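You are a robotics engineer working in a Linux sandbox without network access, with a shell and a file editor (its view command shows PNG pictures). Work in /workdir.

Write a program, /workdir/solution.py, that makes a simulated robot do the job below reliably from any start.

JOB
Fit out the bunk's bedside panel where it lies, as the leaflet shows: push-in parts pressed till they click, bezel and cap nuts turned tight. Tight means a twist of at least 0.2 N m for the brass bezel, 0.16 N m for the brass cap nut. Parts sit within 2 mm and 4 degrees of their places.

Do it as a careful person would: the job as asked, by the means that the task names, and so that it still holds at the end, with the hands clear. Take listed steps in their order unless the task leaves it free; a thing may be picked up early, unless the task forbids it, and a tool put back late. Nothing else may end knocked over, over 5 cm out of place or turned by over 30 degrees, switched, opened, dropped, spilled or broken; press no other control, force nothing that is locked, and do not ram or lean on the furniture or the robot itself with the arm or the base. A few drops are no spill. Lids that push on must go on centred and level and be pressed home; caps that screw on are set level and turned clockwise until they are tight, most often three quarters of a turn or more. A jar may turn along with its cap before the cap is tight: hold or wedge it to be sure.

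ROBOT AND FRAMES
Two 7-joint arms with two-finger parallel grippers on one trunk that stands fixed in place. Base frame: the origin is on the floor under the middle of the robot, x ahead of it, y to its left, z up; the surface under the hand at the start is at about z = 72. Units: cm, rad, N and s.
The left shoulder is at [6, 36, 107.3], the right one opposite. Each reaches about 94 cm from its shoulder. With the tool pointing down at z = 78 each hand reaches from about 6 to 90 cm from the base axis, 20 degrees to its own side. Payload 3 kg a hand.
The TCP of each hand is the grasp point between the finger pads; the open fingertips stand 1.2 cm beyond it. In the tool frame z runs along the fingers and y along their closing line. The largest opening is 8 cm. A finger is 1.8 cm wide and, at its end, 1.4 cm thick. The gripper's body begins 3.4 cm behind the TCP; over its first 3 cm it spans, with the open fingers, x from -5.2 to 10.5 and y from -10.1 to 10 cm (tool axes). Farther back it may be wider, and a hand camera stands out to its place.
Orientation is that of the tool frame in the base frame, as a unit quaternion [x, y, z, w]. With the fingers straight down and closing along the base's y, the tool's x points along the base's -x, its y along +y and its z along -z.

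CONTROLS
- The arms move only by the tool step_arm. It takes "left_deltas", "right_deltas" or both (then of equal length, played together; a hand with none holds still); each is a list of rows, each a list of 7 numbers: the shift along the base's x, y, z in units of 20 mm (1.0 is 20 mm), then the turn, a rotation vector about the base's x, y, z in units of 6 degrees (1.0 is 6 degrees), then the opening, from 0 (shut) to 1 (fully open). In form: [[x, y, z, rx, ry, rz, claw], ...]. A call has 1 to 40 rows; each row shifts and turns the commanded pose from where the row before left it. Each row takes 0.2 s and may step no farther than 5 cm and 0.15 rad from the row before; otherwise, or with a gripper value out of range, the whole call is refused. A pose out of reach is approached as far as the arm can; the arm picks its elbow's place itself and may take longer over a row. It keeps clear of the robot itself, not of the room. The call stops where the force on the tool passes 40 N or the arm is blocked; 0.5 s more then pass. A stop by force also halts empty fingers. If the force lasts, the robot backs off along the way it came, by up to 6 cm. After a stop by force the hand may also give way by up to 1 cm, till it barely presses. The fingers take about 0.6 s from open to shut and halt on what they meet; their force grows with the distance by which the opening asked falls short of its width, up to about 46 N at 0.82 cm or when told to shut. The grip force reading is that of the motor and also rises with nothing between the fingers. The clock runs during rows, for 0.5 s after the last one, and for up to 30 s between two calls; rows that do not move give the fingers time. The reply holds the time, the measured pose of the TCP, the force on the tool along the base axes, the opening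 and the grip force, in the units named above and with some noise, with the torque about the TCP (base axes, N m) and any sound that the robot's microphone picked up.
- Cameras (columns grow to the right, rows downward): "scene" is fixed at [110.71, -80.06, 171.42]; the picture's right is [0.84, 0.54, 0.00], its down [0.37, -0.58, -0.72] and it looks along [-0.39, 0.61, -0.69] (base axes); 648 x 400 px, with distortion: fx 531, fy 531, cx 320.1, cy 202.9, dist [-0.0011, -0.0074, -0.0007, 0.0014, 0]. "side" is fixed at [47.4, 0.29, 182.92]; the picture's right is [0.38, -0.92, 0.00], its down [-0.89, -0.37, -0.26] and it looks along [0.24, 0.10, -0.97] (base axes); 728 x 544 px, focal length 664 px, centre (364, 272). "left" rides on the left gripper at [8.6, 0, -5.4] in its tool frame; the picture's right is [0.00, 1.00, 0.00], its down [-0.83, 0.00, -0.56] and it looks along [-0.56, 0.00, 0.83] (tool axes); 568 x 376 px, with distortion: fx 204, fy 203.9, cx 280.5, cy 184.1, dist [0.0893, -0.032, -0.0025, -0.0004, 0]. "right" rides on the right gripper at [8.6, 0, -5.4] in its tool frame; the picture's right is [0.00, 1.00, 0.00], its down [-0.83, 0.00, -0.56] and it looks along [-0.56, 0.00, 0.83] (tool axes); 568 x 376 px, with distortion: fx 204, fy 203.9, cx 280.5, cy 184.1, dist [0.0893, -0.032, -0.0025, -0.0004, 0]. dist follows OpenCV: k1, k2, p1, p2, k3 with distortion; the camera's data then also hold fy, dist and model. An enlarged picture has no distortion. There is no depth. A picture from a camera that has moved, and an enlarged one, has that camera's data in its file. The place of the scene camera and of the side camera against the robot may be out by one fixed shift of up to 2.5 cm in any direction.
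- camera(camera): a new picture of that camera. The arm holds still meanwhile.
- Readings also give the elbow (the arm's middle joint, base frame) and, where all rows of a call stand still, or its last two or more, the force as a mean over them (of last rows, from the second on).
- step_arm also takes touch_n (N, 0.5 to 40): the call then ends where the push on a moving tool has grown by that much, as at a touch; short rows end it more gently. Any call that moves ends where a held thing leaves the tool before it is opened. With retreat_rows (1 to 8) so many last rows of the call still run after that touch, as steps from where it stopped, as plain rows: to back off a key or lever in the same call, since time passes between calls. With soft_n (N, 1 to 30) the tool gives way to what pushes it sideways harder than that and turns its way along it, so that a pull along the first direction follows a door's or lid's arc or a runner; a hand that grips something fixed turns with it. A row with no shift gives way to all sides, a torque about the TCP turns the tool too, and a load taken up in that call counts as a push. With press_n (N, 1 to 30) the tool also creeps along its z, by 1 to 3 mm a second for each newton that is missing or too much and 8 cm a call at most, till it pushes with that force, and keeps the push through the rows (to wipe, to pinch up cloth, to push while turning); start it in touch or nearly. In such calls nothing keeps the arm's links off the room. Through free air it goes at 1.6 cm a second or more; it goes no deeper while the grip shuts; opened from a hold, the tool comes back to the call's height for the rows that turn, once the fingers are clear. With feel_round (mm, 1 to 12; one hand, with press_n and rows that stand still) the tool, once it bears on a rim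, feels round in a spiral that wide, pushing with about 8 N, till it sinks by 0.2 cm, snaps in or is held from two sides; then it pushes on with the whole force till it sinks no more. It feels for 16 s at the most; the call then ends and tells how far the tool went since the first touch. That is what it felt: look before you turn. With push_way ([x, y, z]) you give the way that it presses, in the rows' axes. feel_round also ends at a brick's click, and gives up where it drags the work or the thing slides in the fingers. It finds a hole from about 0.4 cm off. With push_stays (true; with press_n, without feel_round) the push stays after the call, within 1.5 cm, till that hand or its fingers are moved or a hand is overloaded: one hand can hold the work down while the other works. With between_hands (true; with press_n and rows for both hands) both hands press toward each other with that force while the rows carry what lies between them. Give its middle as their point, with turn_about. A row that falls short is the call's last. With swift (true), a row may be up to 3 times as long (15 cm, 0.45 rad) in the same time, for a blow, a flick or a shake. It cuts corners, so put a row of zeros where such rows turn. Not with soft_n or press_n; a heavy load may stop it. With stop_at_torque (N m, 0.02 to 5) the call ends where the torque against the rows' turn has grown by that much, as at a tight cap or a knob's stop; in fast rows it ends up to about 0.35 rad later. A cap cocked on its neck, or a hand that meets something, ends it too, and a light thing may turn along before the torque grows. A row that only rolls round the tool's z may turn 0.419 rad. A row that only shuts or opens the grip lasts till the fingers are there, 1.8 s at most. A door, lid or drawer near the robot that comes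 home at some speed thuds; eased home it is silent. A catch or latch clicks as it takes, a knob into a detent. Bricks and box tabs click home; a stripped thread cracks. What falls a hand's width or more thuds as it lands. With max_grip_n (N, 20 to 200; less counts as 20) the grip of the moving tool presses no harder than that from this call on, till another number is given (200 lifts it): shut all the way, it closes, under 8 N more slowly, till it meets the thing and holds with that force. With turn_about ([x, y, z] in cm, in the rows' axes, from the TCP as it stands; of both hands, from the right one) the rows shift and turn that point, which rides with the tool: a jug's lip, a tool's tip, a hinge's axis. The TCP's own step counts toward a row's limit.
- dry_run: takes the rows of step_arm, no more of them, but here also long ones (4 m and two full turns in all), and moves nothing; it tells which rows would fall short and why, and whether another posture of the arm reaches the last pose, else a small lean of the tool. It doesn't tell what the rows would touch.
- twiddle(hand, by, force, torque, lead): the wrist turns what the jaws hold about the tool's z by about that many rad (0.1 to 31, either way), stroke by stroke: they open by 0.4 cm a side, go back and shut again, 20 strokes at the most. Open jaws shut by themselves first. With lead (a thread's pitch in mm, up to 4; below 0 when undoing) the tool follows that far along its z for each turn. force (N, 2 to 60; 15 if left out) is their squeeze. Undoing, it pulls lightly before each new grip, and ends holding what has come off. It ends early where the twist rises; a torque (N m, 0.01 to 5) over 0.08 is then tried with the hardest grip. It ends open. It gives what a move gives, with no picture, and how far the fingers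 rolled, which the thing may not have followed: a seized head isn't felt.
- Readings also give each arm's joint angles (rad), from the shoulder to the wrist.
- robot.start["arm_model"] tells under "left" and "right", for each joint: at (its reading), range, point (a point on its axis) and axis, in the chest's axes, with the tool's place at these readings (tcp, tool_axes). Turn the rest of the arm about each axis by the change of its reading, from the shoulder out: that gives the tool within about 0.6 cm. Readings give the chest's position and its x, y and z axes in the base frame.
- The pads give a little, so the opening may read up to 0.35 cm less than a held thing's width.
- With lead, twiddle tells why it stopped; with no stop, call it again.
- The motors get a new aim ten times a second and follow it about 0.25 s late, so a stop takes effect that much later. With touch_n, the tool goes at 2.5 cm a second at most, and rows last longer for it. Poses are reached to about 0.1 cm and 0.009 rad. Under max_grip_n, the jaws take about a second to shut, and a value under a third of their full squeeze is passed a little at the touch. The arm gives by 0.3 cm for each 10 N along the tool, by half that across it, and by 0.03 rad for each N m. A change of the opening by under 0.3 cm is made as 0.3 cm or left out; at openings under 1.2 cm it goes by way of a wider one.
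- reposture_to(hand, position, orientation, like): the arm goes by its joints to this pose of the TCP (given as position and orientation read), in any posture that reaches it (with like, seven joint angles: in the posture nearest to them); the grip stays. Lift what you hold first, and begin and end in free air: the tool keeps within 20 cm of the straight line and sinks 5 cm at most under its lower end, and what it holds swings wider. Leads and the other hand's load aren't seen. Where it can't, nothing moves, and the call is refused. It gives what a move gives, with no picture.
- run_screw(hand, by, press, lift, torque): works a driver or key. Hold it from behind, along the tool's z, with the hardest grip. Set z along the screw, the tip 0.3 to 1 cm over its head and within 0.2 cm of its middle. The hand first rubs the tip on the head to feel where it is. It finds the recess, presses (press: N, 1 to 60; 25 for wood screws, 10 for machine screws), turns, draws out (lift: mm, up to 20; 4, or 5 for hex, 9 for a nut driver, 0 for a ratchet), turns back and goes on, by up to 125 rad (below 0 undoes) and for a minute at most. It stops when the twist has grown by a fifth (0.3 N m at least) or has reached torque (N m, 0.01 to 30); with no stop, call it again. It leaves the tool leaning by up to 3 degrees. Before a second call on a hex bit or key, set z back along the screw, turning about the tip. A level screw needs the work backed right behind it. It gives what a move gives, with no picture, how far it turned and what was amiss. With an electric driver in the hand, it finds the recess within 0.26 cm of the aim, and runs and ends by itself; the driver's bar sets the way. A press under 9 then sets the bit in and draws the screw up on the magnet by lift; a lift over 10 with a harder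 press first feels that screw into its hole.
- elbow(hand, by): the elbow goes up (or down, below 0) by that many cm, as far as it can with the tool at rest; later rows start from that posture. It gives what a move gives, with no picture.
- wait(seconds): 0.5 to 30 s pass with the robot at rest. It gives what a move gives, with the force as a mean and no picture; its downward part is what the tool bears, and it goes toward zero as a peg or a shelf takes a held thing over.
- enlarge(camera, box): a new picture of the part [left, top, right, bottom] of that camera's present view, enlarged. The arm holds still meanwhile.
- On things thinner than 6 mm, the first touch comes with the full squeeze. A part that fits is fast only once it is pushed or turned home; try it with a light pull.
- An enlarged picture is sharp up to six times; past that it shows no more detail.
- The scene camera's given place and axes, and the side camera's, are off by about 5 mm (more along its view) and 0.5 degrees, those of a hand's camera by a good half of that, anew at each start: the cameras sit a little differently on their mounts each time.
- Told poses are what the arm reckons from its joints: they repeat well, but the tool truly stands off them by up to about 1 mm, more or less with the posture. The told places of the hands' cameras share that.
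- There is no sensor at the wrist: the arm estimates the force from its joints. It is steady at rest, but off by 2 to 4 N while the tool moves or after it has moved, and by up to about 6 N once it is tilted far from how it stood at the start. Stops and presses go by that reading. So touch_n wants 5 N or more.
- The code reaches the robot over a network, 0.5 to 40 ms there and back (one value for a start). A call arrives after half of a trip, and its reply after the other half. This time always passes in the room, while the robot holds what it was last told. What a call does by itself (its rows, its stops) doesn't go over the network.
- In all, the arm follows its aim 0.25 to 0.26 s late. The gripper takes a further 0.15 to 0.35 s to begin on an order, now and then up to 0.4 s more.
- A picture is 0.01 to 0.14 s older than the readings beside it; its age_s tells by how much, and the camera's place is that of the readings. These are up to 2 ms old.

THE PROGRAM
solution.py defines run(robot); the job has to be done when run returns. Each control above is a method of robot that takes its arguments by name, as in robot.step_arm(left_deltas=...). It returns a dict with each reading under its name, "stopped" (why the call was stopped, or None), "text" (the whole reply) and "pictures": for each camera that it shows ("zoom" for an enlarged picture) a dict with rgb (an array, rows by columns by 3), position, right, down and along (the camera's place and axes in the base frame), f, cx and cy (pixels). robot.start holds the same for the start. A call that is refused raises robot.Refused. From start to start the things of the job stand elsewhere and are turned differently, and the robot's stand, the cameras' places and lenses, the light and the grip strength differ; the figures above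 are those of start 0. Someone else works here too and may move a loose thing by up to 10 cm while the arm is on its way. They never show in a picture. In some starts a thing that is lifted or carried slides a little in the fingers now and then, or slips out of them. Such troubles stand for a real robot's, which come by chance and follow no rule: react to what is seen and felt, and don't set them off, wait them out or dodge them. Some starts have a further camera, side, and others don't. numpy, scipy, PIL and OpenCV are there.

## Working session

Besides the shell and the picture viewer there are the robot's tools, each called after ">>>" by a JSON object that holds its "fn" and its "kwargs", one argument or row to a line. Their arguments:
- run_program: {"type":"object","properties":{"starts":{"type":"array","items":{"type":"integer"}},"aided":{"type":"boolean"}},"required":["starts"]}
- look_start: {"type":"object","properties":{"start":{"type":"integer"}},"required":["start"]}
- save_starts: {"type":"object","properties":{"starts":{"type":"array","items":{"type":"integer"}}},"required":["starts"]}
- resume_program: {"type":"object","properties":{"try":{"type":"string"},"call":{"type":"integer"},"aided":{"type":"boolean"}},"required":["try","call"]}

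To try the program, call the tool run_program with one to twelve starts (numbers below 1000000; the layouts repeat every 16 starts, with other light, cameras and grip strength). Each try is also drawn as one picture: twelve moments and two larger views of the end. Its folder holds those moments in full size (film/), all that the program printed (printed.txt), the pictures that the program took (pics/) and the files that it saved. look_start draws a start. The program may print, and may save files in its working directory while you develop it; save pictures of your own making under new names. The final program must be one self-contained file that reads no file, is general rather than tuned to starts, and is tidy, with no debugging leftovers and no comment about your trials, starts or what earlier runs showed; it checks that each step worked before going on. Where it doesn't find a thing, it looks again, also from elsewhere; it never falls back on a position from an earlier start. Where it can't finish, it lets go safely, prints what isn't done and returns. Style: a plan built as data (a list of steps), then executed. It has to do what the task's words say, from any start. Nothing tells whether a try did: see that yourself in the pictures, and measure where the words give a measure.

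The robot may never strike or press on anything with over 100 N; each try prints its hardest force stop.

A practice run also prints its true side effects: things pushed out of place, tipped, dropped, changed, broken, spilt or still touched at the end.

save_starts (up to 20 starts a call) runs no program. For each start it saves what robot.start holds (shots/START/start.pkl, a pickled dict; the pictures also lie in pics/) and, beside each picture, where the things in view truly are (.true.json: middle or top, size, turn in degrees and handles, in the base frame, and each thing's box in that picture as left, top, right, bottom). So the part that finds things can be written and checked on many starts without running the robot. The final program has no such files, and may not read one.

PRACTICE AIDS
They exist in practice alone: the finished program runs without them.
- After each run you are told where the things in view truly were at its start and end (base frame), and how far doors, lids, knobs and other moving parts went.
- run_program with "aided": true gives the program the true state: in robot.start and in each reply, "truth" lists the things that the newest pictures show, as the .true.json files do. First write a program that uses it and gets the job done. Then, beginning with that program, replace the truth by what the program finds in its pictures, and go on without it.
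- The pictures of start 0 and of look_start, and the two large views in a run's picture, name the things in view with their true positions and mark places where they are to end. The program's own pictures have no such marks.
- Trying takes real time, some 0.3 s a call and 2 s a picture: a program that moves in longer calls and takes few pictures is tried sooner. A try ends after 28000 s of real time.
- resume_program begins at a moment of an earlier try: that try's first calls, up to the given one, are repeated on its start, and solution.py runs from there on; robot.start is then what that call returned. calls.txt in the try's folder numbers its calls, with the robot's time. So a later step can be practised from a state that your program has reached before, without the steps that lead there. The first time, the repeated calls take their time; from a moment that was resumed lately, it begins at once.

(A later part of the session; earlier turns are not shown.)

```bash
cd /workdir; cat src/c_vision.py src/d_world.py
```

```text
# ------------------------------------------------------------------ seeing

MOUNT = pose((8.6, 0, -5.4), np.array([Y, unit([-0.8276, 0, -0.5614]), unit([-0.5614, 0, 0.8276])]).T)
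FINGER = [(Shape(box(1.9, 1.55, -0.7, 1.25)), pose((0, 0.72, 0))),
          (Shape(box(2.2, 1.15, -1.4, 1.2)), pose((0, 1.65, -1.55), turn(X, 29))),
          (Shape(box(2.4, 2.0, -3.6, -2.2)), pose((0, 1.95, 0)))]
PALM = Shape(box(4.6, 20.4, -10.5, -3.3))

# Log of red to green, of blue to green and of green, against the table's: the mean, then the spread.
HUES = {"table": ((0.0, 0.0, -0.1), (0.04, 0.035, 0.5)), "black": ((0.15, 0.12, -0.8), (0.05, 0.05, 0.5)),
        "white": ((0.16, 0.08, 0.5), (0.05, 0.05, 0.35)), "wood": ((0.3, -0.14, 0.3), (0.05, 0.05, 0.4)),
        "brown": ((0.37, -0.03, -0.15), (0.06, 0.05, 0.35)), "brass": ((0.33, -0.65, 0.0), (0.1, 0.25, 0.6)),
        "orange": ((0.8, -0.45, -0.3), (0.2, 0.25, 0.6)), "blue": ((-0.15, 0.5, -0.4), (0.13, 0.16, 0.6))}
# How far a hue in the picture speaks for a thing of a colour; hues that are not named speak against it.
SHOWS = {"black": {"black": 1, "white": -0.3}, "white": {"white": 1, "black": 0.2},
         "metal": {"white": 1, "brass": 1, "wood": 0.5, "black": 0.2, "table": -0.1},
         "wood": {"wood": 1, "brown": 0.3, "brass": 0}, "brown": {"brown": 1, "wood": -0.2, "black": -0.3},
         "brass": {"brass": 1, "wood": 0.3, "white": 0}, "orange": {"orange": 1, "brown": 0},
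         "blue": {"blue": 1, "black": 0}, "table": {"table": 1},
         "rack": {"black": 1, "wood": 0.3, "brown": 0.3, "white": 0, "brass": 0},
         "panel": {"wood": 1, "white": 0.3, "brown": 0.3, "brass": 0},
         "paper": {"white": 1, "wood": 0.5, "black": 0.5, "brown": 0.3, "brass": 0.3}}
SPEAKS = {colour: np.array([hues.get(hue, -1) for hue in HUES], np.float32) for colour, hues in SHOWS.items()}


def camera_pose(picture):
    axes = np.array([picture["right"], picture["down"], picture["along"]]).T
    return pose(picture["position"], Rotation.from_matrix(axes).as_matrix())


def sample(image, uv):
    uv = uv.astype(np.float32)
    return cv2.remap(image, uv[..., 0], uv[..., 1], cv2.INTER_LINEAR, borderMode=cv2.BORDER_REPLICATE)


class View:
    """A picture of a hand's camera, with the place of the hand and of its fingers."""

    def __init__(self, picture, arm):
        self.arm, self.rgb, self.focal = arm, picture["rgb"], picture["f"]
        self.centre = np.array([picture["cx"] - 0.5, picture["cy"]])
        self.size = np.array(self.rgb.shape[1::-1])
        self.tool = shifted(camera_pose(picture) @ inv(MOUNT), arm.told_offset)
        sides = [self.tool @ pose(R=turn(Z, a)) @ pose(arm.opening / 2 * Y) for a in (0, 180)]
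        self.hand = [Body("hand", shape, "hand", side @ T) for side in sides for shape, T in FINGER]
        self.hand.append(Body("hand", PALM, "hand", self.tool))

    @property
    def camera(self):
        return self.tool @ self.arm.mount

    @property
    def eye(self):
        return self.camera[:3, 3]

    def pixel(self, P):
        """The pixels of points given in the camera's frame."""
        return P[..., :2] / np.maximum(P[..., 2:], 0.1) * self.focal + self.centre

    def project(self, P):
        return self.pixel(apply(inv(self.camera), P))

    def within(self, uv, margin=4):
        return ((uv > margin) & (uv < self.size - 1 - margin)).all(-1)

    def rays(self, uv):
        return unit(np.c_[(uv - self.centre) / self.focal, np.ones(len(uv))]) @ self.camera[:3, :3].T

    def on_level(self, uv, z):
        """Where the rays of pixels meet a height."""
        rays = self.rays(np.atleast_2d(uv))
        return self.eye + rays * (z - self.eye[2]) / np.minimum(rays[:, 2:], -1e-3)

    def scale(self, P):
        """Pixels to the centimetre at a point."""
        return self.focal / max(apply(inv(self.camera), P)[2], 3.0)

    def sees(self, P, bodies):
        """Which points lie in the picture with nothing before them."""
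        seen = self.within(self.project(P))
        rays, reach = unit(P - self.eye), norm(P - self.eye)
        for body in [*bodies, *self.hand]:
            if seen.any():
                seen[seen] = body.cast(self.eye, rays[seen]) > reach[seen] - 0.05
        return seen

    @cached_property
    def levels(self):
        """The picture at full, half, quarter and eighth size."""
        images = [self.rgb.astype(np.float32)]
        for _ in range(3):
            images.append(cv2.pyrDown(images[-1]))
        return [cv2.GaussianBlur(images[0], (0, 0), 1.0), *images[1:]]

    @cached_property
    def grain(self):
        """The steps in colour that noise and texture alone make, at each level."""
        return [0.5 + np.median(norm(image[1:] - image[:-1])) for image in self.levels]

    @cached_property
    def flows(self):
        """How clearly an edge runs at each pixel, as a vector of twice the angle of its normal."""
        flows = []
        for image, grain in zip(self.levels, self.grain):
            gy, gx = np.gradient(image, axis=(0, 1))
            flow = np.dstack([(gx * gx - gy * gy).sum(2), (2 * gx * gy).sum(2)])
            flow /= (gx * gx + gy * gy).sum(2, keepdims=True) + (4 * grain) ** 2
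            flows.append(cv2.GaussianBlur(flow, (0, 0), 0.7))
        return flows

    @cached_property
    def hues(self):
        """How likely each hue is at each pixel of the half-size picture."""
        r, g, b = np.moveaxis(np.log((self.levels[1] / self.arm.table_rgb + 0.07) / 1.07), 2, 0)
        features = np.dstack([r - g, b - g, g])
        odds = np.dstack([(1 + (((features - mean) / sigma) ** 2).sum(2) / 6) ** -4.5 / np.prod(sigma)
                          for mean, sigma in HUES.values()])
        return (odds / odds.sum(2, keepdims=True)).astype(np.float32)

    def seek(self, uv, normal, blur):
        """For points on edges: how far along its normal each finds an edge, and how clear that is."""
        level = int(np.clip(np.log2(blur / 2.5), 0, 3))
        size, steps = 2 ** level, np.arange(-2.5 * blur / 2 ** level - 1.5, 2.5 * blur / 2 ** level + 1.6, 0.5)
        line = uv[:, None] / size + steps[:, None] * normal[:, None]
        tangent = normal[:, None, ::-1] * [1, -1]
        profile = sum(sample(self.levels[level], line + k * tangent) for k in (-2, -1, 0, 1, 2)) / 5
        slope = norm(profile[:, 2:] - profile[:, :-2])
        before, here, after, steps = slope[:, :-2], slope[:, 1:-1], slope[:, 2:], steps[2:-2]
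        peaks = here * (here >= before) * (here > after)
        best = np.arange(len(uv)), np.argmax(np.sqrt(peaks) * np.exp(-0.5 * (steps * size / blur) ** 2), 1)
        bend = np.minimum(before[best] - 2 * here[best] + after[best], -1e-6)
        offset = size * (steps[best[1]] + np.clip(0.25 * (before[best] - after[best]) / bend, -0.5, 0.5))
        return offset, np.clip((peaks[best] / self.grain[level] - 1.0) / 2.5, 0, 1)


class Edges:
    """The edges of some bodies that a view should show, in the camera's frame."""

    def __init__(self, view, bodies, others):
        points, tangents = [], []
        for body in bodies:
            P, D = body.shape.outline(apply(inv(body.pose), view.eye))
            points.append(apply(body.pose, P))
            tangents.append(D @ body.pose[:3, :3].T * body.shape.spacing)
        P, D = np.vstack(points), np.vstack(tangents)
        seen = view.sees(P, [*bodies, *others])
        self.view, self.points, self.ends = view, P[seen], P[seen] + 0.01 * D[seen]

    def project(self, to_camera):
        """Pixels, normals and lengths in the picture."""
        uv = self.view.pixel(apply(to_camera, self.points))
        step = self.view.pixel(apply(to_camera, self.ends)) - uv
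        return uv, unit(step[..., ::-1] * [-1, 1]), 100 * norm(step)


@dataclass
class Fit:
    """How bodies have to move to lie on the edges in some pictures, and how well they then do."""
    move: np.ndarray
    twist: np.ndarray
    length: float       # pixels of edge that should show
    found: float        # pixels of edge that do
    doubt: np.ndarray   # what is left of the spread of the twist

    @property
    def quality(self):
        return self.found / (self.length + 20)

    @property
    def evidence(self):
        return self.found - 0.35 * self.length


def twist_spread(shift, degrees):
    return np.r_[np.broadcast_to(shift, 3), np.radians(np.broadcast_to(degrees, 3))] + 1e-6


class Fitter:
    """Moves bodies together, by a twist in a given frame, until their edges lie on those of the pictures.

    With twelve spreads instead of six, the camera's mount is fitted as well.
    """

    def __init__(self, views, bodies, others, frame, sigma):
        self.views, self.bodies, self.others, self.frame, self.sigma = views, bodies, others, frame, sigma
        self.scale = max(view.scale(frame[:3, 3]) for view in views)
        self.lever = min(max(body.shape.radius for body in bodies), 12.0)

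    def move(self, twist):
        return self.frame @ motion(twist[..., :6]) @ inv(self.frame)

    def to_camera(self, view, twist, since):
        camera = view.camera @ motion(twist[6:]) if len(self.sigma) > 6 else view.camera
        return inv(camera) @ self.move(twist) @ inv(self.move(since))

    def edges(self, twist):
        bodies = [body.at(self.move(twist) @ body.pose) for body in self.bodies]
        return [e for e in (Edges(view, bodies, self.others) for view in self.views) if len(e.points)]

    def unsure(self, sigma):
        """How many pixels edges may be off at such a spread."""
        return self.scale * np.hypot(sigma[:3].max(), 0.7 * self.lever * sigma[3:6].max())

    def settle(self, twist, blur):
        """Least squares on the nearest edges, looked for ever more narrowly."""
        blurs = np.r_[np.geomspace(np.clip(blur, 2, 30), 1.5, 7), 1.5, 1.5]
        steps = 1e-4 * np.eye(len(twist))
        for i, blur in enumerate(blurs):
            if i % 3 == 0:
                since, edges = twist, self.edges(twist)
            normal, side, length, found = np.diag(self.sigma ** -2), -twist / self.sigma ** 2, 0, 0
            for edge in edges:
                uv, n, pixels = edge.project(self.to_camera(edge.view, twist, since))
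                offset, clear = edge.view.seek(uv, n, blur)
                moved = np.array([self.to_camera(edge.view, twist + step, since) for step in steps])
                J = ((edge.view.pixel(apply(moved, edge.points)) - uv) * n).sum(2) / 1e-4
                weight = clear * np.minimum(pixels / (3 * blur), 1) / (1 + (offset / (0.7 * blur)) ** 2) ** 2
                weight *= 60 / (60 + weight.sum())  # errors along one edge are not independent
                normal = normal + J * weight @ J.T / blur ** 2
                side = side + J @ (weight * offset) / blur ** 2
                length += pixels.sum()
                found += (pixels * clear * np.exp(-0.5 * (offset / 1.3) ** 2)).sum()
            twist = twist + np.linalg.solve(normal, side)
        return Fit(self.move(twist), twist, length, found, np.sqrt(np.diag(np.linalg.inv(normal))))

    def flow(self, edges, twists, blur):
        """How well the edges run along those of the pictures for each of many twists."""
        level, total = int(np.clip(np.log2(blur / 1.5), 0, 3)), 0
        for edge in edges:
            to_camera = inv(edge.view.camera)
            _, n, pixels = edge.project(to_camera)
            some = slice(None, None, len(n) // 200 + 1)
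            uv = edge.view.pixel(apply(to_camera @ self.move(twists), edge.points[some]))
            wanted = np.c_[n[:, 0] ** 2 - n[:, 1] ** 2, 2 * n[:, 0] * n[:, 1]] * pixels[:, None]
            total = total + (sample(edge.view.flows[level], uv / 2 ** level) * wanted[some]).sum((1, 2))
        return total + np.zeros(len(twists))

    def guesses(self, count=3):
        """The most promising of many twists drawn from the spread."""
        random, edges = np.random.default_rng(0), self.edges(np.zeros(6))
        blur, sigma = self.unsure(self.sigma) / 3, self.sigma * 1.3
        twists = random.normal(size=(1500, 6)) * sigma
        scores, best = self.flow(edges, twists, blur), []
        for _ in range(count):
            twist = twists[np.argmax(scores)]
            scores[norm((twists - twist)[:, :3] / sigma[:3]) < 0.7] = -np.inf
            for shrink in (3, 6):
                near = twist + random.normal(size=(250, 6)) * sigma / shrink
                twist = near[np.argmax(self.flow(edges, near, blur * 2 / shrink))]
            best.append(twist)
        return best

    def best(self):
        blur = self.unsure(self.sigma)
        fits = [self.settle(np.zeros(len(self.sigma)), blur)]
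        if len(self.sigma) == 6 and blur > 3:
            fits += [self.settle(twist, blur / 4) for twist in self.guesses()]
        return max(fits, key=lambda fit: fit.evidence - 0.01 * fit.length * ((fit.twist / self.sigma) ** 2).sum() / 2)


# --------------------------------------------------- what is known to be where

@dataclass(eq=False)
class Part(Body):
    kind: Kind = None
    fitted: bool = False
    doubts: float = 0.0  # how much speaks for each of the ways in which it may have been mistaken
    failures: list = field(default_factory=list)  # the tool's poses in which gripping it failed

    def forget(self):
        self.pose, self.doubts = None, 0.0


class World:
    def __init__(self):
        self.table_z = 72.0
        self.panel = Body("panel", PANEL, "panel")
        self.leaflet = Body("leaflet", LEAFLET, "paper")
        self.rack, self.block = Body("rack", RACK, "rack"), Body("peg block", BLOCK, "black")
        self.jig = Body("jig", JIG, "black")
        self.parts = [Part(step.part, KINDS[step.part].shape, KINDS[step.part].colour, kind=KINDS[step.part])
                      for step in PLAN]

    @property
    def fixtures(self):
        return [b for b in (self.panel, self.jig, self.rack, self.block, self.leaflet) if b.pose is not None]

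    def bodies(self, but=()):
        return [b for b in self.fixtures + self.parts if b.pose is not None and b not in but]

    def loose(self, name=None):
        return [p for p in self.parts if not p.fitted and name in (None, p.name)]

    def set_panel(self, T):
        self.panel.pose, self.jig.pose = T, raised(T, -PANEL_HEIGHT)
        self.table_z = self.jig.pose[2, 3]


class Scan:
    """A view held against the bodies that are known: what it shows that they do not explain."""

    def __init__(self, view, world, but=()):
        self.view, self.world, self.known = view, world, world.bodies(but)
        rows, columns = view.hues.shape[:2]
        self.uv = 2 * grid(range(rows), range(columns))[:, ::-1]
        rays = view.rays(self.uv)
        depths = np.array([(world.table_z - view.eye[2]) / np.minimum(rays[:, 2], -1e-3)]
                          + [body.cast(view.eye, rays) for body in self.known + view.hand])
        self.depth = depths.min(0).reshape(rows, columns).astype(np.float32)
        self.hits = view.eye + self.depth[..., None] * rays.reshape(rows, columns, 3)
        label = depths.argmin(0).reshape(rows, columns)
        colours = ["table"] + [body.colour for body in self.known + view.hand]
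        pixels = view.focal / np.median(self.depth) / 2
        self.kernel = np.ones((2 * int(0.2 * pixels + 1) + 1,) * 2, np.uint8)
        self.blind = self.grown(label > len(self.known))
        for i, body in enumerate(self.known, 1):
            if body is world.leaflet:
                self.blind |= self.grown(label == i)
            if body is world.panel:
                self.blind |= (label == i) & (self.hits[..., 2] < body.pose[2, 3] - 0.15)
        expected = np.zeros(view.hues.shape, bool)
        for colour in set(colours) - {"hand"}:
            expected |= self.grown(np.equal(colours, colour)[label])[..., None] & (SPEAKS[colour] > 0)
        self.odd = view.hues * ~expected * ~self.blind[..., None]
        self.open_table = label == 0

    def grown(self, mask):
        return cv2.dilate(mask.astype(np.uint8), self.kernel) > 0

    @cached_property
    def on_table(self):
        """The pixels that show the table or what stands on it."""
        x, y = self.hits[..., 0], self.hits[..., 1]
        green = (self.view.hues[..., 0] > 0.8) & (x > 35) & (x < 120) & (abs(y) < 90) & ~self.blind
        _, label, stats, _ = cv2.connectedComponentsWithStats(green.astype(np.uint8), connectivity=4)
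        large = green & (stats[label, cv2.CC_STAT_AREA] > 0.1 * stats[1:, cv2.CC_STAT_AREA].max(initial=0))
        mask = (~self.open_table).astype(np.uint8)
        if large.any():
            cv2.fillConvexPoly(mask, cv2.convexHull(cv2.findNonZero(large.astype(np.uint8))), 1)
        return cv2.erode(mask, np.ones((3, 3), np.uint8)) > 0

    def blobs(self, colours):
        """Unexplained patches that things of these colours could make, the largest first."""
        found = []
        for hue in {hue for colour in colours for hue in np.flatnonzero(SPEAKS[colour] == 1)[:1]}:
            mask = (self.odd[..., hue] > 0.5) & self.on_table
            count, label = cv2.connectedComponents(cv2.morphologyEx(mask.astype(np.uint8), cv2.MORPH_CLOSE,
                                                                    self.kernel))
            for i in range(1, count):
                where = (label == i) & mask
                area = ((2 * self.depth[where] / self.view.focal) ** 2).sum()
                if area > 0.9:
                    found.append(Blob(hue, area, self.uv[where.ravel()], self.hits[where]))
        return sorted(found, key=lambda blob: -blob.area)

    def silhouette(self, body, count=700):
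        """Points that fill a body's outline, points just around it, and the area that each stands for."""
        uv = self.view.project(apply(body.pose, body.shape.corners))
        step = np.sqrt(np.prod(np.ptp(uv, axis=0)) / count)
        us, vs = (np.arange(low - 2 * step, high + 2 * step, step) for low, high in zip(uv.min(0), uv.max(0)))
        rays = self.view.rays(grid(us, vs))
        depth = body.cast(self.view.eye, rays).reshape(len(us), len(vs)).astype(np.float32)
        inside = np.isfinite(depth)
        beside = cv2.erode(np.minimum(depth, 1e4), np.ones((5, 5), np.uint8))
        around = (beside < 1e3) & (cv2.dilate(inside.astype(np.uint8), np.ones((3, 3), np.uint8)) == 0)
        return (self.view.eye + rays[inside.ravel()] * depth[inside, None],
                self.view.eye + rays[around.ravel()] * beside[around, None],
                (step / self.view.scale(body.middle)) ** 2)

    def support(self, colour):
        """For each pixel: how it speaks for a thing of that colour, how much of it is new, and its depth."""
        speaks = SPEAKS[colour]
        new = self.odd @ np.maximum(speaks, 0) * self.on_table
        return np.dstack([new + self.view.hues @ np.minimum(speaks, 0) * ~self.blind, new, self.depth])

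    def cover(self, body, support, shifts=np.zeros((1, 3)), count=700):
        """For each shift of a body: the area that speaks for it, the area in sight, and the whole area."""
        inside, around, area = self.silhouette(body, count)
        P = np.vstack([inside, around])[None] + shifts[:, None]
        uv = self.view.project(P)
        speaks, new, depth = np.moveaxis(sample(support, uv / 2), 2, 0)
        seen = self.view.within(uv, 0) & (norm(P - self.view.eye) < depth + 0.3)
        n = len(inside)
        score = (speaks * seen)[:, :n].sum(1) - 0.5 * (new * seen)[:, n:].sum(1)
        return score * area, seen[:, :n].sum(1) * area, n * area

    def shows(self, part):
        """Whether a part is at its place, or None where too little of that place is in sight."""
        if not self.view.within(self.view.project(part.middle)):
            return None
        inside = self.silhouette(part)[0]
        seen = self.view.sees(inside, [body for body in self.known if body is not part])
        if seen.mean() < 0.7:
            return None
        speaks = self.view.hues @ np.maximum(SPEAKS[part.colour], 0)
        return sample(speaks, self.view.project(inside[seen])[None] / 2).mean() > 0.2


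@dataclass
class Blob:
    hue: int
    area: float
    uv: np.ndarray
    behind: np.ndarray  # the points of the known surfaces that its pixels hide

    @property
    def middle(self):
        return self.behind.mean(0)

    def levels(self, world):
        """The heights of the surfaces that it may lie on."""
        tops = [world.panel.pose[2, 3]] + [b.pose[2, 3] + b.shape.high[2] for b in (world.rack, world.block)]
        shares = [(np.abs(self.behind[:, 2] - z) < 0.03).mean() for z in tops]
        return [z for z, share in zip([*tops, world.table_z], [*shares, 1.2 - sum(shares)]) if share > 0.3]


@dataclass
class Match:
    name: str
    pose: np.ndarray
    score: float
    cover: float = 0.0
    quality: float = 0.0
    in_sight: float = 0.0

    @property
    def good(self):
        return self.quality > 0.4 and self.cover > 0.25 and self.in_sight > 0.55


def settle_lying(views, body, others, shift=0.2, degrees=3.0, lift=0.04, lean=0.3):
    """Fits a body that lies on a level surface."""
    frame = pose(body.middle)
    return Fitter(views, [body], others, frame, twist_spread((shift, shift, lift), (lean, lean, degrees))).best()


def candidates(scan, blob, name):
    """The best few ways in which a kind of part covers a blob."""
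    kind, view = KINDS[name], scan.view
    support, found = scan.support(kind.colour), []
    for z, (i, rest) in itertools.product(blob.levels(scan.world), enumerate(kind.rests)):
        spots = view.on_level(blob.uv, z + apply(rest, kind.shape.middle)[2])[:, :2]
        centre = spots.mean(0)
        reach = np.clip(np.ptp(spots, axis=0) / 2 - 0.3 * kind.shape.radius, 0.8, 5)
        step = max(0.27, np.sqrt(np.prod(reach) / 40))
        shifts = grid(*[spread(-r, r, step) for r in reach], [0])
        spins = kind.round and abs(rest[2, 2]) > 0.99
        yaws = [0] if spins else np.arange(0, 360, 15 if kind.shape.radius < 4 else 6)
        ways = []
        for yaw in yaws:
            body = Body(name, kind.shape, kind.colour, placed(*centre, z, yaw) @ rest)
            scores = scan.cover(body, support, shifts, 250)[0]
            ways.append((scores.max(), yaw, shifted(body.pose, shifts[scores.argmax()])))
        for _ in range(4):
            if ways:
                score, yaw, T = max(ways, key=lambda way: way[0])
                found.append(Match(name, T, score))
                ways = [way for way in ways if abs(wrapped(way[1] - yaw)) > 60]
    return found


def judged(scan, match):
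    """A candidate after its edges were fitted, with a score of edges and colour together."""
    kind, view = KINDS[match.name], scan.view
    body = Body(match.name, kind.shape, kind.colour, match.pose)
    fit = settle_lying([view], body, scan.known, 0.25, 5.0)
    body.pose = fit.move @ body.pose
    (area,), (seen,), whole = scan.cover(body, scan.support(kind.colour))
    usual = angle_between(body.pose[2, :3], kind.rests[0][2, :3]) < 20
    score = fit.evidence / view.scale(body.middle) + 1.5 * area + 1.0 * usual
    return Match(match.name, body.pose, score, area / (seen + 0.1), fit.quality, seen / (whole + 0.1))


def identify(scan, blob, names):
    """The kind of part and the pose that explain a blob best."""
    found = [match for name in names if SPEAKS[KINDS[name].colour][blob.hue] == 1
             for match in candidates(scan, blob, name)]
    tried = []
    for match in sorted(found, key=lambda match: -match.score):
        first = all(other.name != match.name for other in tried)
        if match.score > 0.4 and len(tried) < 14 and (first or match.score > 0.7 * tried[0].score):
            tried.append(match)
    return max((judged(scan, match) for match in tried), key=lambda match: match.score, default=None)


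def find_large(scans, body, z, xs, ys, yaws):
    """The pose within these bounds at which the outline of a large body takes in most of its colour."""
    supports = [cv2.pyrDown(scan.support(body.colour)[..., 0]) for scan in scans]

    def taken_in(place):
        corners, total = apply(placed(*place[:2], z, place[2]), body.shape.corners), 0
        for scan, support in zip(scans, supports):
            outline = cv2.convexHull(np.clip(4 * scan.view.project(corners), -1e5, 1e5).astype(np.int32))
            total += np.vdot(cv2.fillConvexPoly(np.zeros_like(support), outline, 1, shift=4), support)
        return total

    best = max(grid(spread(*xs, 2), spread(*ys, 2), spread(*yaws, 6)), key=taken_in)
    for size in (1, 1, 0.5, 0.5, 0.25):
        best = max(best + size * grid([0, -1, 1], [0, -1, 1], [0, -3, 3]), key=taken_in)
    return placed(*best[:2], z, best[2])
```

```bash
cd /workdir; cat src/e_arm.py src/f_planner.py
```

```text
# ----------------------------------------------------------------- the arms

DOWN = np.diag([-1.0, 1.0, -1.0])
UPPER_ARM, FOREARM, FOREARM_BEND, WRIST_OFFSET, HAND_LENGTH = 32.66, 39.28, 0.212, 8.8, 20.7
ROLL_MIDDLE, ROLL_RANGE = -0.785, 2.862
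OPEN = 8.0


class Trouble(Exception):
    """Something did not go as it was meant to."""


def pointing(p, yaw, tilt=0.0):
    """A pose with the fingers down; a tilt above zero lowers the camera's side."""
    return pose(p, turn(Z, yaw) @ turn(Y, -tilt) @ DOWN)


def lean_of(tools):
    return angle_between(tools[..., :3, 2], -Z)


def swing_and_yaw(tool):
    """An orientation as a yaw that is followed by a swing, given as a rotation vector."""
    swing = unit(np.cross(-Z, tool[:3, 2])) * np.radians(lean_of(tool))
    return swing, heading(-Rotation.from_rotvec(-swing).apply(tool[:3, 0]))


def dot(a, b):
    return (a * b).sum(-1, keepdims=True)


@dataclass
class Posture:
    """The arm with its elbow up."""
    slack: np.ndarray   # what is left of its reach
    twist: np.ndarray   # joint 5
    bend: np.ndarray    # joint 6
    roll: np.ndarray    # joint 7, from the middle of its range
    housing: np.ndarray  # points along the axis of joint 6

    @property
    def cost(self):
        room = ROLL_RANGE - abs(self.roll)
        possible = (self.slack > 0.08) & (self.slack < 45) & (room > 0.25) & (self.bend > 0.15) & (abs(self.twist) < 1.9)
        strain = (0.6 / np.maximum(self.slack + 0.1, 0.1) + np.clip(1 - room / 0.7, 0, 1)
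                  + 3 * np.clip(0.5 - self.bend, 0, 1) + 2 * np.clip(abs(self.twist) - 1.3, 0, 1))
        return np.where(possible, strain, np.inf)


class Arm:
    def __init__(self, robot, readings, name):
        self.robot, self.readings, self.name = robot, readings, name
        self.side = 1 if name == "left" else -1
        self.shoulder = np.add(readings["chest position"], (6, 36 * self.side, 0))
        self.lens = robot.start["pictures"][name]
        self.told_offset = self.pose[:3, 3] - (camera_pose(self.lens) @ inv(MOUNT))[:3, 3]
        self.mount, self.table_rgb = MOUNT.copy(), None
        self.asked, self.parked = OPEN, False
        self.held, self.grip = None, None  # the part in the hand, and its pose in the tool's frame

    def call(self, control, **arguments):
        reply = getattr(self.robot, control)(**arguments)
        self.readings.update(reply)
        if self.held:
            self.held.pose = self.pose @ self.grip
        return reply

    def read(self, name):
        return np.array(self.readings[f"{self.name}_{name}"], float)

    @property
    def pose(self):
        return pose(self.read("position"), Rotation.from_quat(self.read("orientation")).as_matrix())

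    @property
    def opening(self):
        return float(self.read("gripper_width"))

    def posture(self, tools):
        x, z = tools[..., :3, 0], tools[..., :3, 2]
        flange = tools[..., :3, 3] - HAND_LENGTH * z - self.shoulder
        forearm = unit(flange * [1, 1, 0])
        for _ in range(6):
            offset = unit(forearm - dot(forearm, z) * z)
            wrist = flange - WRIST_OFFSET * offset
            reach, out = norm(wrist)[..., None], unit(wrist * [1, 1, 0])
            cosine = (FOREARM ** 2 + reach ** 2 - UPPER_ARM ** 2) / (2 * FOREARM * reach)
            slope = np.arcsin(wrist[..., 2:] / reach) - np.arccos(np.clip(cosine, -1, 1)) - FOREARM_BEND
            forearm = np.cos(slope) * out + np.sin(slope) * Z
        level = np.cross(Z, out)
        twist = np.arctan2(dot(z, level), dot(z, np.cross(level, forearm)))
        roll = -self.side * np.arctan2(dot(x, np.cross(offset, z)), -dot(x, offset))
        roll = np.radians(wrapped(np.degrees(roll - ROLL_MIDDLE)))
        housing = np.stack([self.shoulder + wrist + side * np.cross(offset, z) for side in (-7, 0, 7)], -2)
        return Posture(UPPER_ARM + FOREARM - reach[..., 0], twist[..., 0], np.radians(angle_between(forearm, z)),
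                       roll[..., 0], housing)

    def way(self, start, goal, stride=3.5):
        """Poses that lead from one pose to another, with the yaw going the way that the wrist allows."""
        (swing0, yaw0), (swing1, yaw1) = swing_and_yaw(start), swing_and_yaw(goal)
        ends = np.array([start, goal])
        bearings, rolls = heading(ends[:, :3, 3] - self.shoulder), np.degrees(self.posture(ends).roll)
        foreseen = bearings[1] - bearings[0] + self.side * (rolls[1] - rolls[0])
        spin = foreseen + wrapped(yaw1 - yaw0 - foreseen)
        shift, angle = goal[:3, 3] - start[:3, 3], norm(swing1 - swing0) + np.radians(abs(spin))
        rows = int(np.ceil(max(norm(shift) / stride, angle / 0.14, 1)))
        return [pose(start[:3, 3] + t * shift, Rotation.from_rotvec(swing0 + t * (swing1 - swing0)).as_matrix()
                     @ turn(Z, yaw0 + t * spin) @ DOWN) for t in np.arange(1, rows + 1) / rows]

    def follow(self, poses, opening=None, **options):
        """Moves through poses, one to a row, and gives the robot's reply."""
        self.asked, self.parked = self.asked if opening is None else opening, False
        rows = [[*(b[:3, 3] - a[:3, 3]) / 2, *np.degrees(rotvec(b[:3, :3] @ a[:3, :3].T)) / 6, self.asked / OPEN]
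                for a, b in zip([self.pose, *poses], poses)]
        for i in range(0, len(rows), 40):
            reply = self.call("step_arm", **{f"{self.name}_deltas": np.array(rows[i:i + 40]).tolist()}, **options)
            if reply["stopped"]:
                break
        return reply

    def go(self, goal, opening=None, stride=2.0, rest=1, **options):
        """Moves in a straight line."""
        return self.follow(self.way(self.pose, goal, stride) + [goal] * rest, opening, **options)

    def stay(self, rows, opening=None, **options):
        return self.follow([self.pose] * rows, opening, **options)

    def picture(self, box):
        box = [int(round(edge)) for edge in box]
        return View(self.robot.enlarge(camera=self.name, box=box)["pictures"]["zoom"], self)

    def wide(self):
        return self.picture([0, 0, *self.lens["rgb"].shape[1::-1]])

    def zoom(self, points, margin=0.5):
        """An enlarged picture that holds the points and so many centimetres around them."""
        lens, size = self.lens, np.array(self.lens["rgb"].shape[1::-1])
        P = apply(inv(self.pose @ self.mount), points)
        depth = np.maximum(P[:, 2:], 1.0)
        flat = np.clip(P[:, :2] / depth, -1.3, 1.3)
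        r2, (k1, k2) = np.minimum(dot(flat, flat), 2.5), lens["dist"][:2]
        uv = flat * (1 + k1 * r2 + k2 * r2 ** 2) * lens["f"] + [lens["cx"], lens["cy"]]
        reach = margin * lens["f"] / depth
        low, high = np.clip((uv - reach).min(0), 0, size), np.clip((uv + reach).max(0), 0, size)
        half = size / 2 * np.clip(((high - low) / size).max(), 1 / 6, 1)
        middle = np.clip((low + high) / 2, half, size - half)
        return self.picture([*middle - half, *middle + half])


# -------------------------------------------------------- room for the hand

def ring(r, z):
    return np.array([turn(Z, a) @ (r, 0, z) for a in range(0, 360, 30)])


FINGER_POINTS = np.vstack([grid([-0.9, 0, 0.9], [0, 0.72, 1.45], [1.2]),
                           grid([-0.9, 0.9], [0, 0.72, 1.45], [0.3, -0.6]),
                           grid([-1.1, 0, 1.1], [2.05], [-1.4]), grid([-1.2, 0, 1.2], [1.2, 2.0, 2.7], [-2.3])])
BODY_POINTS = np.vstack([grid([-2, 0, 2], spread(-10, 10, 1.7), [-3.45]),
                         grid([-2.2, 2.2], spread(-10, 10, 2), [-7, -10.5]),
                         grid([-5.2, -3.6], [-1.5, 0, 1.5], [-4.2, -6.3, -8.5]),
                         *[grid([x], [-1.3, 0, 1.3], [z]) for x, z in ((9.64, -4.7), (7.56, -6.1), (11.04, -6.77))],
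                         [(4.5, 0, -8.3), (6.5, 0, -7.3)], ring(4.7, -11), ring(4.7, -14), ring(4.7, -17)])
CELL, MAP_CORNER, MAP_CELLS = 0.1, np.array([30.0, -85.0]), np.array([1000, 1700])


def finger_points(tools, widths, gaps):
    """Points around the room that the fingers sweep between a width and a wider gap."""
    half = np.where(FINGER_POINTS[:, 1] > 0.3, np.reshape(gaps, (-1, 1)), np.reshape(widths, (-1, 1))) / 2
    one = FINGER_POINTS + half[..., None] * Y
    return apply(tools, np.concatenate([one, one * [1, -1, 1]], 1))


def cells_of(P):
    return np.clip(np.rint((P[..., :2] - MAP_CORNER) / CELL).astype(int), 0, MAP_CELLS - 1)


@cache
def tops_of(shape, packed_pose):
    """The cells that a shape covers and its height over each."""
    body = Body("", shape, "", np.frombuffer(packed_pose).reshape(4, 4))
    cells = cells_of(apply(body.pose, shape.corners))
    rows, columns = (np.arange(low, high + 1) for low, high in zip(cells.min(0), cells.max(0)))
    spots = grid(rows, columns, [0]) * CELL + [*MAP_CORNER, 150]
    tops = 150 - body.cast(spots, np.tile(-Z, (len(spots), 1)))
    return np.ix_(rows, columns), tops.reshape(len(rows), len(columns))


class Heights:
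    """How high things stand over each spot, with narrow and wide margins around them."""

    def __init__(self, world, but=(), coming=()):
        self.floor = world.table_z
        self.exact = np.full(MAP_CELLS, self.floor, np.float32)
        for body in [*world.bodies(but), *coming]:
            window, tops = tops_of(body.shape, body.pose.tobytes())
            self.exact[window] = np.maximum(self.exact[window], tops)
        self.tight, self.roomy, self.wide = (cv2.dilate(self.exact, np.ones((n, n), np.uint8)) for n in (3, 15, 81))

    @staticmethod
    def over(tops, P):
        cells = cells_of(P)
        return P[..., 2] - tops[cells[..., 0], cells[..., 1]]

    def room(self, arm, tools, widths, gaps):
        """How far each tool could sink before it comes too near to something, and what crowding costs."""
        fingers, body = finger_points(tools, widths, gaps), apply(tools, BODY_POINTS)
        tips = self.over(self.tight, fingers).min(1)
        hand = np.minimum(self.over(self.roomy, body).min(1),
                          self.over(self.wide, arm.posture(tools).housing).min(1) - 5.6)
        beside = self.over(self.roomy, fingers).min(1) < np.minimum(tips, 0.3) - 0.1
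        crowding = 0.8 * beside + 0.5 * np.clip((0.3 - tips) / 0.2, 0, 1) + 2 * np.clip((0.8 - hand) / 0.55, 0, 1)
        return np.minimum(tips - 0.1, hand - 0.25), crowding

    def hidden(self, tools, spot):
        """Whether something stands between the hand's camera and a spot."""
        eyes = apply(tools, MOUNT[:3, 3])[:, None]
        return self.over(self.tight, spot + spread(0.15, 0.9, 0.07)[:, None] * (eyes - spot)).min(1) < 0

    def cruise(self, arm, way):
        """The height at which the TCP has to go for the hand and what it holds to clear all along a way."""
        tools = np.array(way)
        points = [finger_points(tools, 0, OPEN), finger_points(tools, 0, arm.opening), apply(tools, BODY_POINTS)]
        if arm.held:
            points.append(apply(tools @ arm.grip, arm.held.shape.hull))
        P = np.concatenate(points, 1)
        near = cv2.dilate(self.roomy, np.ones((21, 21), np.uint8))
        room = np.minimum(self.over(near, P).min(1) - 1.2, P[..., 2].min(1) - self.floor - 4.3)
        return np.where(room < 0, tools[:, 2, 3] - room, 0).max()


# ------------------------------------------------------------------- grasps

@dataclass
class Grasps:
    tools: np.ndarray   # in the part's frame
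    widths: np.ndarray
    gaps: np.ndarray    # the opening with which the fingers come and go
    costs: np.ndarray


class Contact:
    """How the pads of many tools meet a shape when they close on it from a gap."""

    def __init__(self, shape, tools, gap=OPEN, spacing=0.3):
        pad = grid(spread(-0.85, 0.85, spacing), [0], spread(-0.55, 1.15, spacing))
        lines = np.repeat(tools[:, :3, 1], len(pad), 0)
        depths = [shape.cast(apply(tools, pad + side * gap / 2 * Y).reshape(-1, 3), -side * lines) for side in (1, -1)]
        faces = gap / 2 - np.minimum(depths, 99).reshape(2, len(tools), len(pad))
        outer = faces.max(2)
        touches = faces > outer[..., None] - 0.06
        spots = (touches[..., None] * pad).sum(2) / touches.sum(2)[..., None]
        radii = touches * norm(pad - spots[:, :, None])
        self.tools, self.widths = tools.copy(), outer.sum(0)
        self.tools[:, :3, 3] += tools[:, :3, 1] * (outer[0] - outer[1])[:, None] / 2
        self.spot, self.skew = spots.mean(0), norm(spots[0] - spots[1])
        self.span, self.moment = radii.max(2).min(0), radii.mean(2).min(0)
        self.hull = apply(np.linalg.inv(self.tools), shape.hull)

    @property
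    def sound(self):
        """Whether the pads have a hold and no other part of the hand is in the way."""
        hull = self.hull
        by_finger = hull * [1, 0, 1] + (np.abs(hull) - self.widths[:, None, None] / 2) * Y
        clear = (PALM.distance(hull).min(1) > 0.25) & (norm(hull - MOUNT[:3, 3]).min(1) > 3.0)
        for link, T in FINGER[1:]:
            clear &= link.distance(apply(inv(T), by_finger)).min(1) > 0
        return clear & (self.widths > 0.4) & (self.widths < OPEN - 0.7) & (self.span > 0.22)

    @property
    def costs(self):
        return 0.5 / (0.25 + self.span) + 0.05 / (0.03 + self.moment) + abs(self.spot[:, 0])


def pinch_grasps(shape, axis, points, web=None):
    """The grasps that close along one axis of a shape, from all round that axis."""
    tools = np.array([pose(p, np.array([np.cross(y, z), y, z]).T) for p in points for y in (axis, -axis)
                      for z in (turn(axis, a) @ np.roll(axis, 1) for a in range(0, 360, 15))])
    contact = Contact(shape, tools, 2.0 if web else OPEN)
    tools, widths, sound = contact.tools, contact.widths, contact.sound & (contact.skew < 0.1)
    gaps = np.minimum(widths + web if web else np.full(len(tools), np.ptp(shape.hull @ axis) + 1.0), OPEN)
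    if web:
        sound &= shape.distance(finger_points(tools, gaps, gaps)).min(1) > 0
    lever = norm(np.cross(shape.middle - apply(tools, contact.spot[:, None])[:, 0], tools[:, :3, 1]))
    out_of_sight = np.maximum(contact.hull[..., 0].max(1) - 8.5, 0)
    costs = contact.costs + 0.15 * lever + 0.6 * out_of_sight + 3.0 * bool(web)
    return [values[sound] for values in (tools, widths, gaps, costs)]


@cache
def grasps_of(kind):
    pinches = [pinch_grasps(kind.shape, *pinch) for pinch in kind.pinches]
    return Grasps(*(np.concatenate(values) for values in zip(*pinches)))


def rough_grasps(part, arms, heights):
    """Grasps for a part at the end of the reach or in a corner: on whatever edges and faces the pads can meet."""
    arm = min(arms, key=lambda arm: norm(arm.shoulder - part.middle))
    points, tools = apply(part.pose, part.shape.hull), []
    far = norm(arm.shoulder - part.middle) > 85
    bearings = heading(part.middle - arm.shoulder) + (spread(-60, 60, 6) if far else spread(-180, 174, 6))
    for bearing, lean, side in itertools.product(bearings, spread(0, 45, 4) if far else (0, 15, 30), (1, -1)):
        own = points @ turn(Z, bearing)
        (near, right, low), (beyond, left, top) = own.min(0), own.max(0)
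        if left - right < OPEN - 0.5:
            spots = grid(spread(near, beyond, max(0.35, (beyond - near) / 14)), [(left + right) / 2],
                         spread(low + 1.4, top + 1.1, 0.3)) @ turn(Z, bearing).T
            tools += [pointing(p, bearing + 90 - 90 * side, side * lean) for p in spots]
    tools = np.reshape(tools, (-1, 4, 4))
    tools = tools[np.isfinite(arm.posture(tools).cost)]
    tools = tools[::len(tools) // 12000 + 1]
    extents = np.ptp(tools[:, :3, 1] @ points.T, axis=1)
    tools = tools[heights.room(arm, tools, extents, extents + 1)[0] > 0]
    contact = Contact(part.shape, inv(part.pose) @ tools[::len(tools) // 2500 + 1], spacing=0.15)
    extents = np.ptp(contact.hull[..., 1], axis=1)
    short, skew = 1 - contact.widths / extents, contact.skew / extents
    sound = contact.sound & (short < 0.06) & (skew < 0.4)
    costs = contact.costs + 30 * short + 3 * skew + 0.3 * abs(contact.hull[..., 0].mean(1))
    best = np.argsort(np.where(sound, costs, np.inf))[:min(sound.sum(), 500)]
    return Grasps(contact.tools[best], contact.widths[best], np.minimum(extents[best] + 1, OPEN), costs[best])


# ---------------------------------------------------------- planning a move

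SPINS = np.array([placed(yaw=yaw) for yaw in range(0, 360, 15)])
SPOTS = np.vstack([grid([-9.0, -1.5, 9.0], [-16, -8, 0.5, 8, 16], [0]),
                   grid([-14, -6], [-38, -29, 29, 38], [-PANEL_HEIGHT])])
MOVE_COST = 4.0


@dataclass
class Place:
    """Where a part lies or can be put."""
    pose: np.ndarray
    cost: float = 0.0
    host: Body = None       # what it goes into
    travel: float = 0.0     # how far it goes into that
    hold: float = 0.0       # how far it has to be in before it may be let go
    step: Step = None       # the step of the plan, if this is its seat

    def poses(self, kind):
        """The poses that all come to the same here."""
        alike = [pose(R=R) for R in kind.alike] if self.step else []
        return self.pose @ (SPINS if kind.round else np.array([np.eye(4), *alike]))


@dataclass
class Move:
    arm: Arm
    grasp: np.ndarray   # the tool's pose in the part's frame
    width: float
    gap: float
    place: Place
    goal: np.ndarray    # the part's pose there
    cost: float
    rough: bool         # whether the part may turn as the fingers close


class Planner:
    """Finds the cheapest series of moves that brings a part to its seat, with room for what is coming."""

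    def __init__(self, world, arms, part, step, coming=()):
        self.world, self.arms, self.part, self.kind = world, arms, part, part.kind
        self.grasps, self.heights = grasps_of(part.kind), Heights(world, [part], coming)
        self.seat = Place(world.panel.pose @ step.seat, 0.0, world.panel, step.travel, step.hold, step)

    def rate(self, place, grasps, heights):
        """For each arm and grasp: what it costs to hold the part so at a place, and the tool's pose for that."""
        step, tools = place.step, place.poses(self.kind)[:, None] @ grasps.tools
        leans = lean_of(tools)
        most = 61 if step is None else 1 if step.how == "screw" else 46
        spare = place.travel - place.hold if step and step.how != "screw" else 0
        foot = place.pose[:3, 3] + place.travel * Z if place.host else apply(place.pose, self.kind.shape.middle)
        costs = np.full((len(self.arms), *leans.shape), np.inf)
        for a, arm in enumerate(self.arms):
            k, g = np.nonzero((leans < most) & (abs(tools[..., 2, 1]) < 0.2))
            strain = arm.posture(tools[k, g]).cost
            k, g, strain = (values[np.isfinite(strain)] for values in (k, g, strain))
            if len(k):
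                room, crowding = heights.room(arm, tools[k, g], grasps.widths[g], grasps.gaps[g])
                blind = heights.hidden(pose((place.travel + 2) * Z) @ tools[k, g], foot + 0.3 * Z)
                sight = np.array([leans[k, g], np.maximum(-tools[k, g, 2, 0], 0), blind]).T @ (
                    (0.17, 4, 3) if step else (0.015, 0.5, 1.5))
                short = (room < 0) * (1 - 0.5 * room)
                costs[a, k, g] = np.where(room < -spare, np.inf, strain + crowding + sight + short)
        return costs.min(1), tools[costs.argmin(1), np.arange(len(grasps.tools))]

    def stations(self, rests):
        """The places where the part can be put down to be gripped anew."""
        kind, heights, places = self.kind, self.heights, []
        for rest, spot in itertools.product(rests, SPOTS):
            hull = apply(rest, kind.shape.hull)
            feet, on_end = hull[hull[:, 2] < 0.06], abs(rest[2, 2]) > 0.9
            steady = np.ptp(feet[:, :2], axis=0).max() > 0.4 * hull[:, 2].max()
            for yaw in [] if not steady else [0] if kind.round and on_end else range(0, 360, 30):
                T = self.world.panel.pose @ placed(*spot, yaw)
                borne = (np.abs(heights.over(heights.exact, apply(T, feet))) < 0.1).mean() > 0.95
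                if borne and heights.over(heights.roomy, apply(T, hull)).min() > -0.05 and self.on_table(T, hull):
                    places.append(Place(T @ rest, 1.5 * (kind.round and not on_end)))
        if self.part.name == "peg":
            block = self.world.block
            places += [Place(block.pose @ placed(0, y, 0.4), 0.0, block, 1.4, 1.2) for y in (-2.4, 2.4)]
        return places

    def on_table(self, T, hull):
        return apply(inv(self.world.panel.pose) @ T, hull)[:, 0].min() > -18.5

    def routes(self, rests):
        """Places to go to, each with the least cost of the moves that are still needed from there."""
        places = [self.seat, *self.stations(rests)]
        holds = np.array([self.rate(place, self.grasps, self.heights)[0] for place in places])
        costs, onward = [place.cost for place in places], np.r_[0, np.full(len(places) - 1, np.inf)]
        for _ in range(4):
            ends = (holds + (onward + costs)[:, None, None]).min(0) + self.grasps.costs + MOVE_COST
            onward[1:] = (holds[1:] + ends).min((1, 2))
        return sorted(((cost, place) for cost, place in zip(onward + costs, places) if np.isfinite(cost)),
                      key=lambda route: route[0])

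    def can_grip(self):
        return np.isfinite(self.rate(Place(self.part.pose), self.grasps, self.heights)[0]).any()

    def best_move(self, routes, grasps, heights):
        part, best = self.part, None
        picks, pick_tools = self.rate(Place(part.pose), grasps, heights)
        for tool in part.failures:
            picks += 3.0 * (np.abs(pick_tools - tool).max((2, 3)) < 0.3)
        picks += grasps.costs + MOVE_COST
        for onward, place in routes:
            if onward + picks.min() >= (best.cost if best else np.inf):
                break
            holds, tools = self.rate(place, grasps, self.heights)
            a, g = np.unravel_index((picks + holds).argmin(), picks.shape)
            cost, grasp = picks[a, g] + holds[a, g] + onward, inv(part.pose) @ pick_tools[a, g]
            if cost < (best.cost if best else np.inf):
                best = Move(self.arms[a], grasp, grasps.widths[g], grasps.gaps[g], place, tools[a, g] @ inv(grasp),
                            cost, grasps is not self.grasps)
        return best

    def somewhere(self, move, grasp):
        """A move that puts the part down from the grip in which it is held."""
        grasps = Grasps(grasp[None], np.array([move.width]), np.array([move.gap]), np.zeros(1))
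        a, moves = self.arms.index(move.arm), []
        for place in self.stations(self.kind.rests):
            holds, tools = self.rate(place, grasps, self.heights)
            cost = holds[a, 0] + place.cost + 0.05 * norm(place.pose[:3, 3] - self.part.middle)
            if np.isfinite(cost) and not place.host:
                moves.append(Move(move.arm, grasp, move.width, move.gap, place, tools[a, 0] @ inv(grasp), cost, True))
        return min(moves, key=lambda move: move.cost, default=None)

    def plan(self, aside=False):
        """The move to make next, or None if the part cannot be brought to its seat."""
        kind, up = self.kind, self.part.pose[2, :3]
        heights = Heights(self.world, [self.part]) if aside else self.heights
        direct = None if aside else self.best_move([(0, self.seat)], self.grasps, heights)
        if direct and direct.cost < 9.5:
            return direct

        def as_it_lies(T):
            return T[2, :3] @ up > 0.9 or kind.round and abs(T[2, 2] - up[2]) < 0.2

        for rests in ([rest for rest in kind.rests if rest[2, 2] > 0.99 or as_it_lies(rest)], kind.rests):
            routes = [(cost, place) for cost, place in self.routes(rests) if not (aside and place.step)]
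            move = self.best_move(routes, self.grasps, heights)
            if routes and (move is None or move.arm.posture(self.part.pose @ move.grasp).slack < 0.5):
                rough = rough_grasps(self.part, self.arms, heights)
                level = [(cost, place) for cost, place in routes if not place.host and as_it_lies(place.pose)]
                moves = [move, self.best_move(level, rough, heights) if len(rough.tools) else None]
                move = min(filter(None, moves), key=lambda move: move.cost, default=None)
            if move:
                return move
        return None
```

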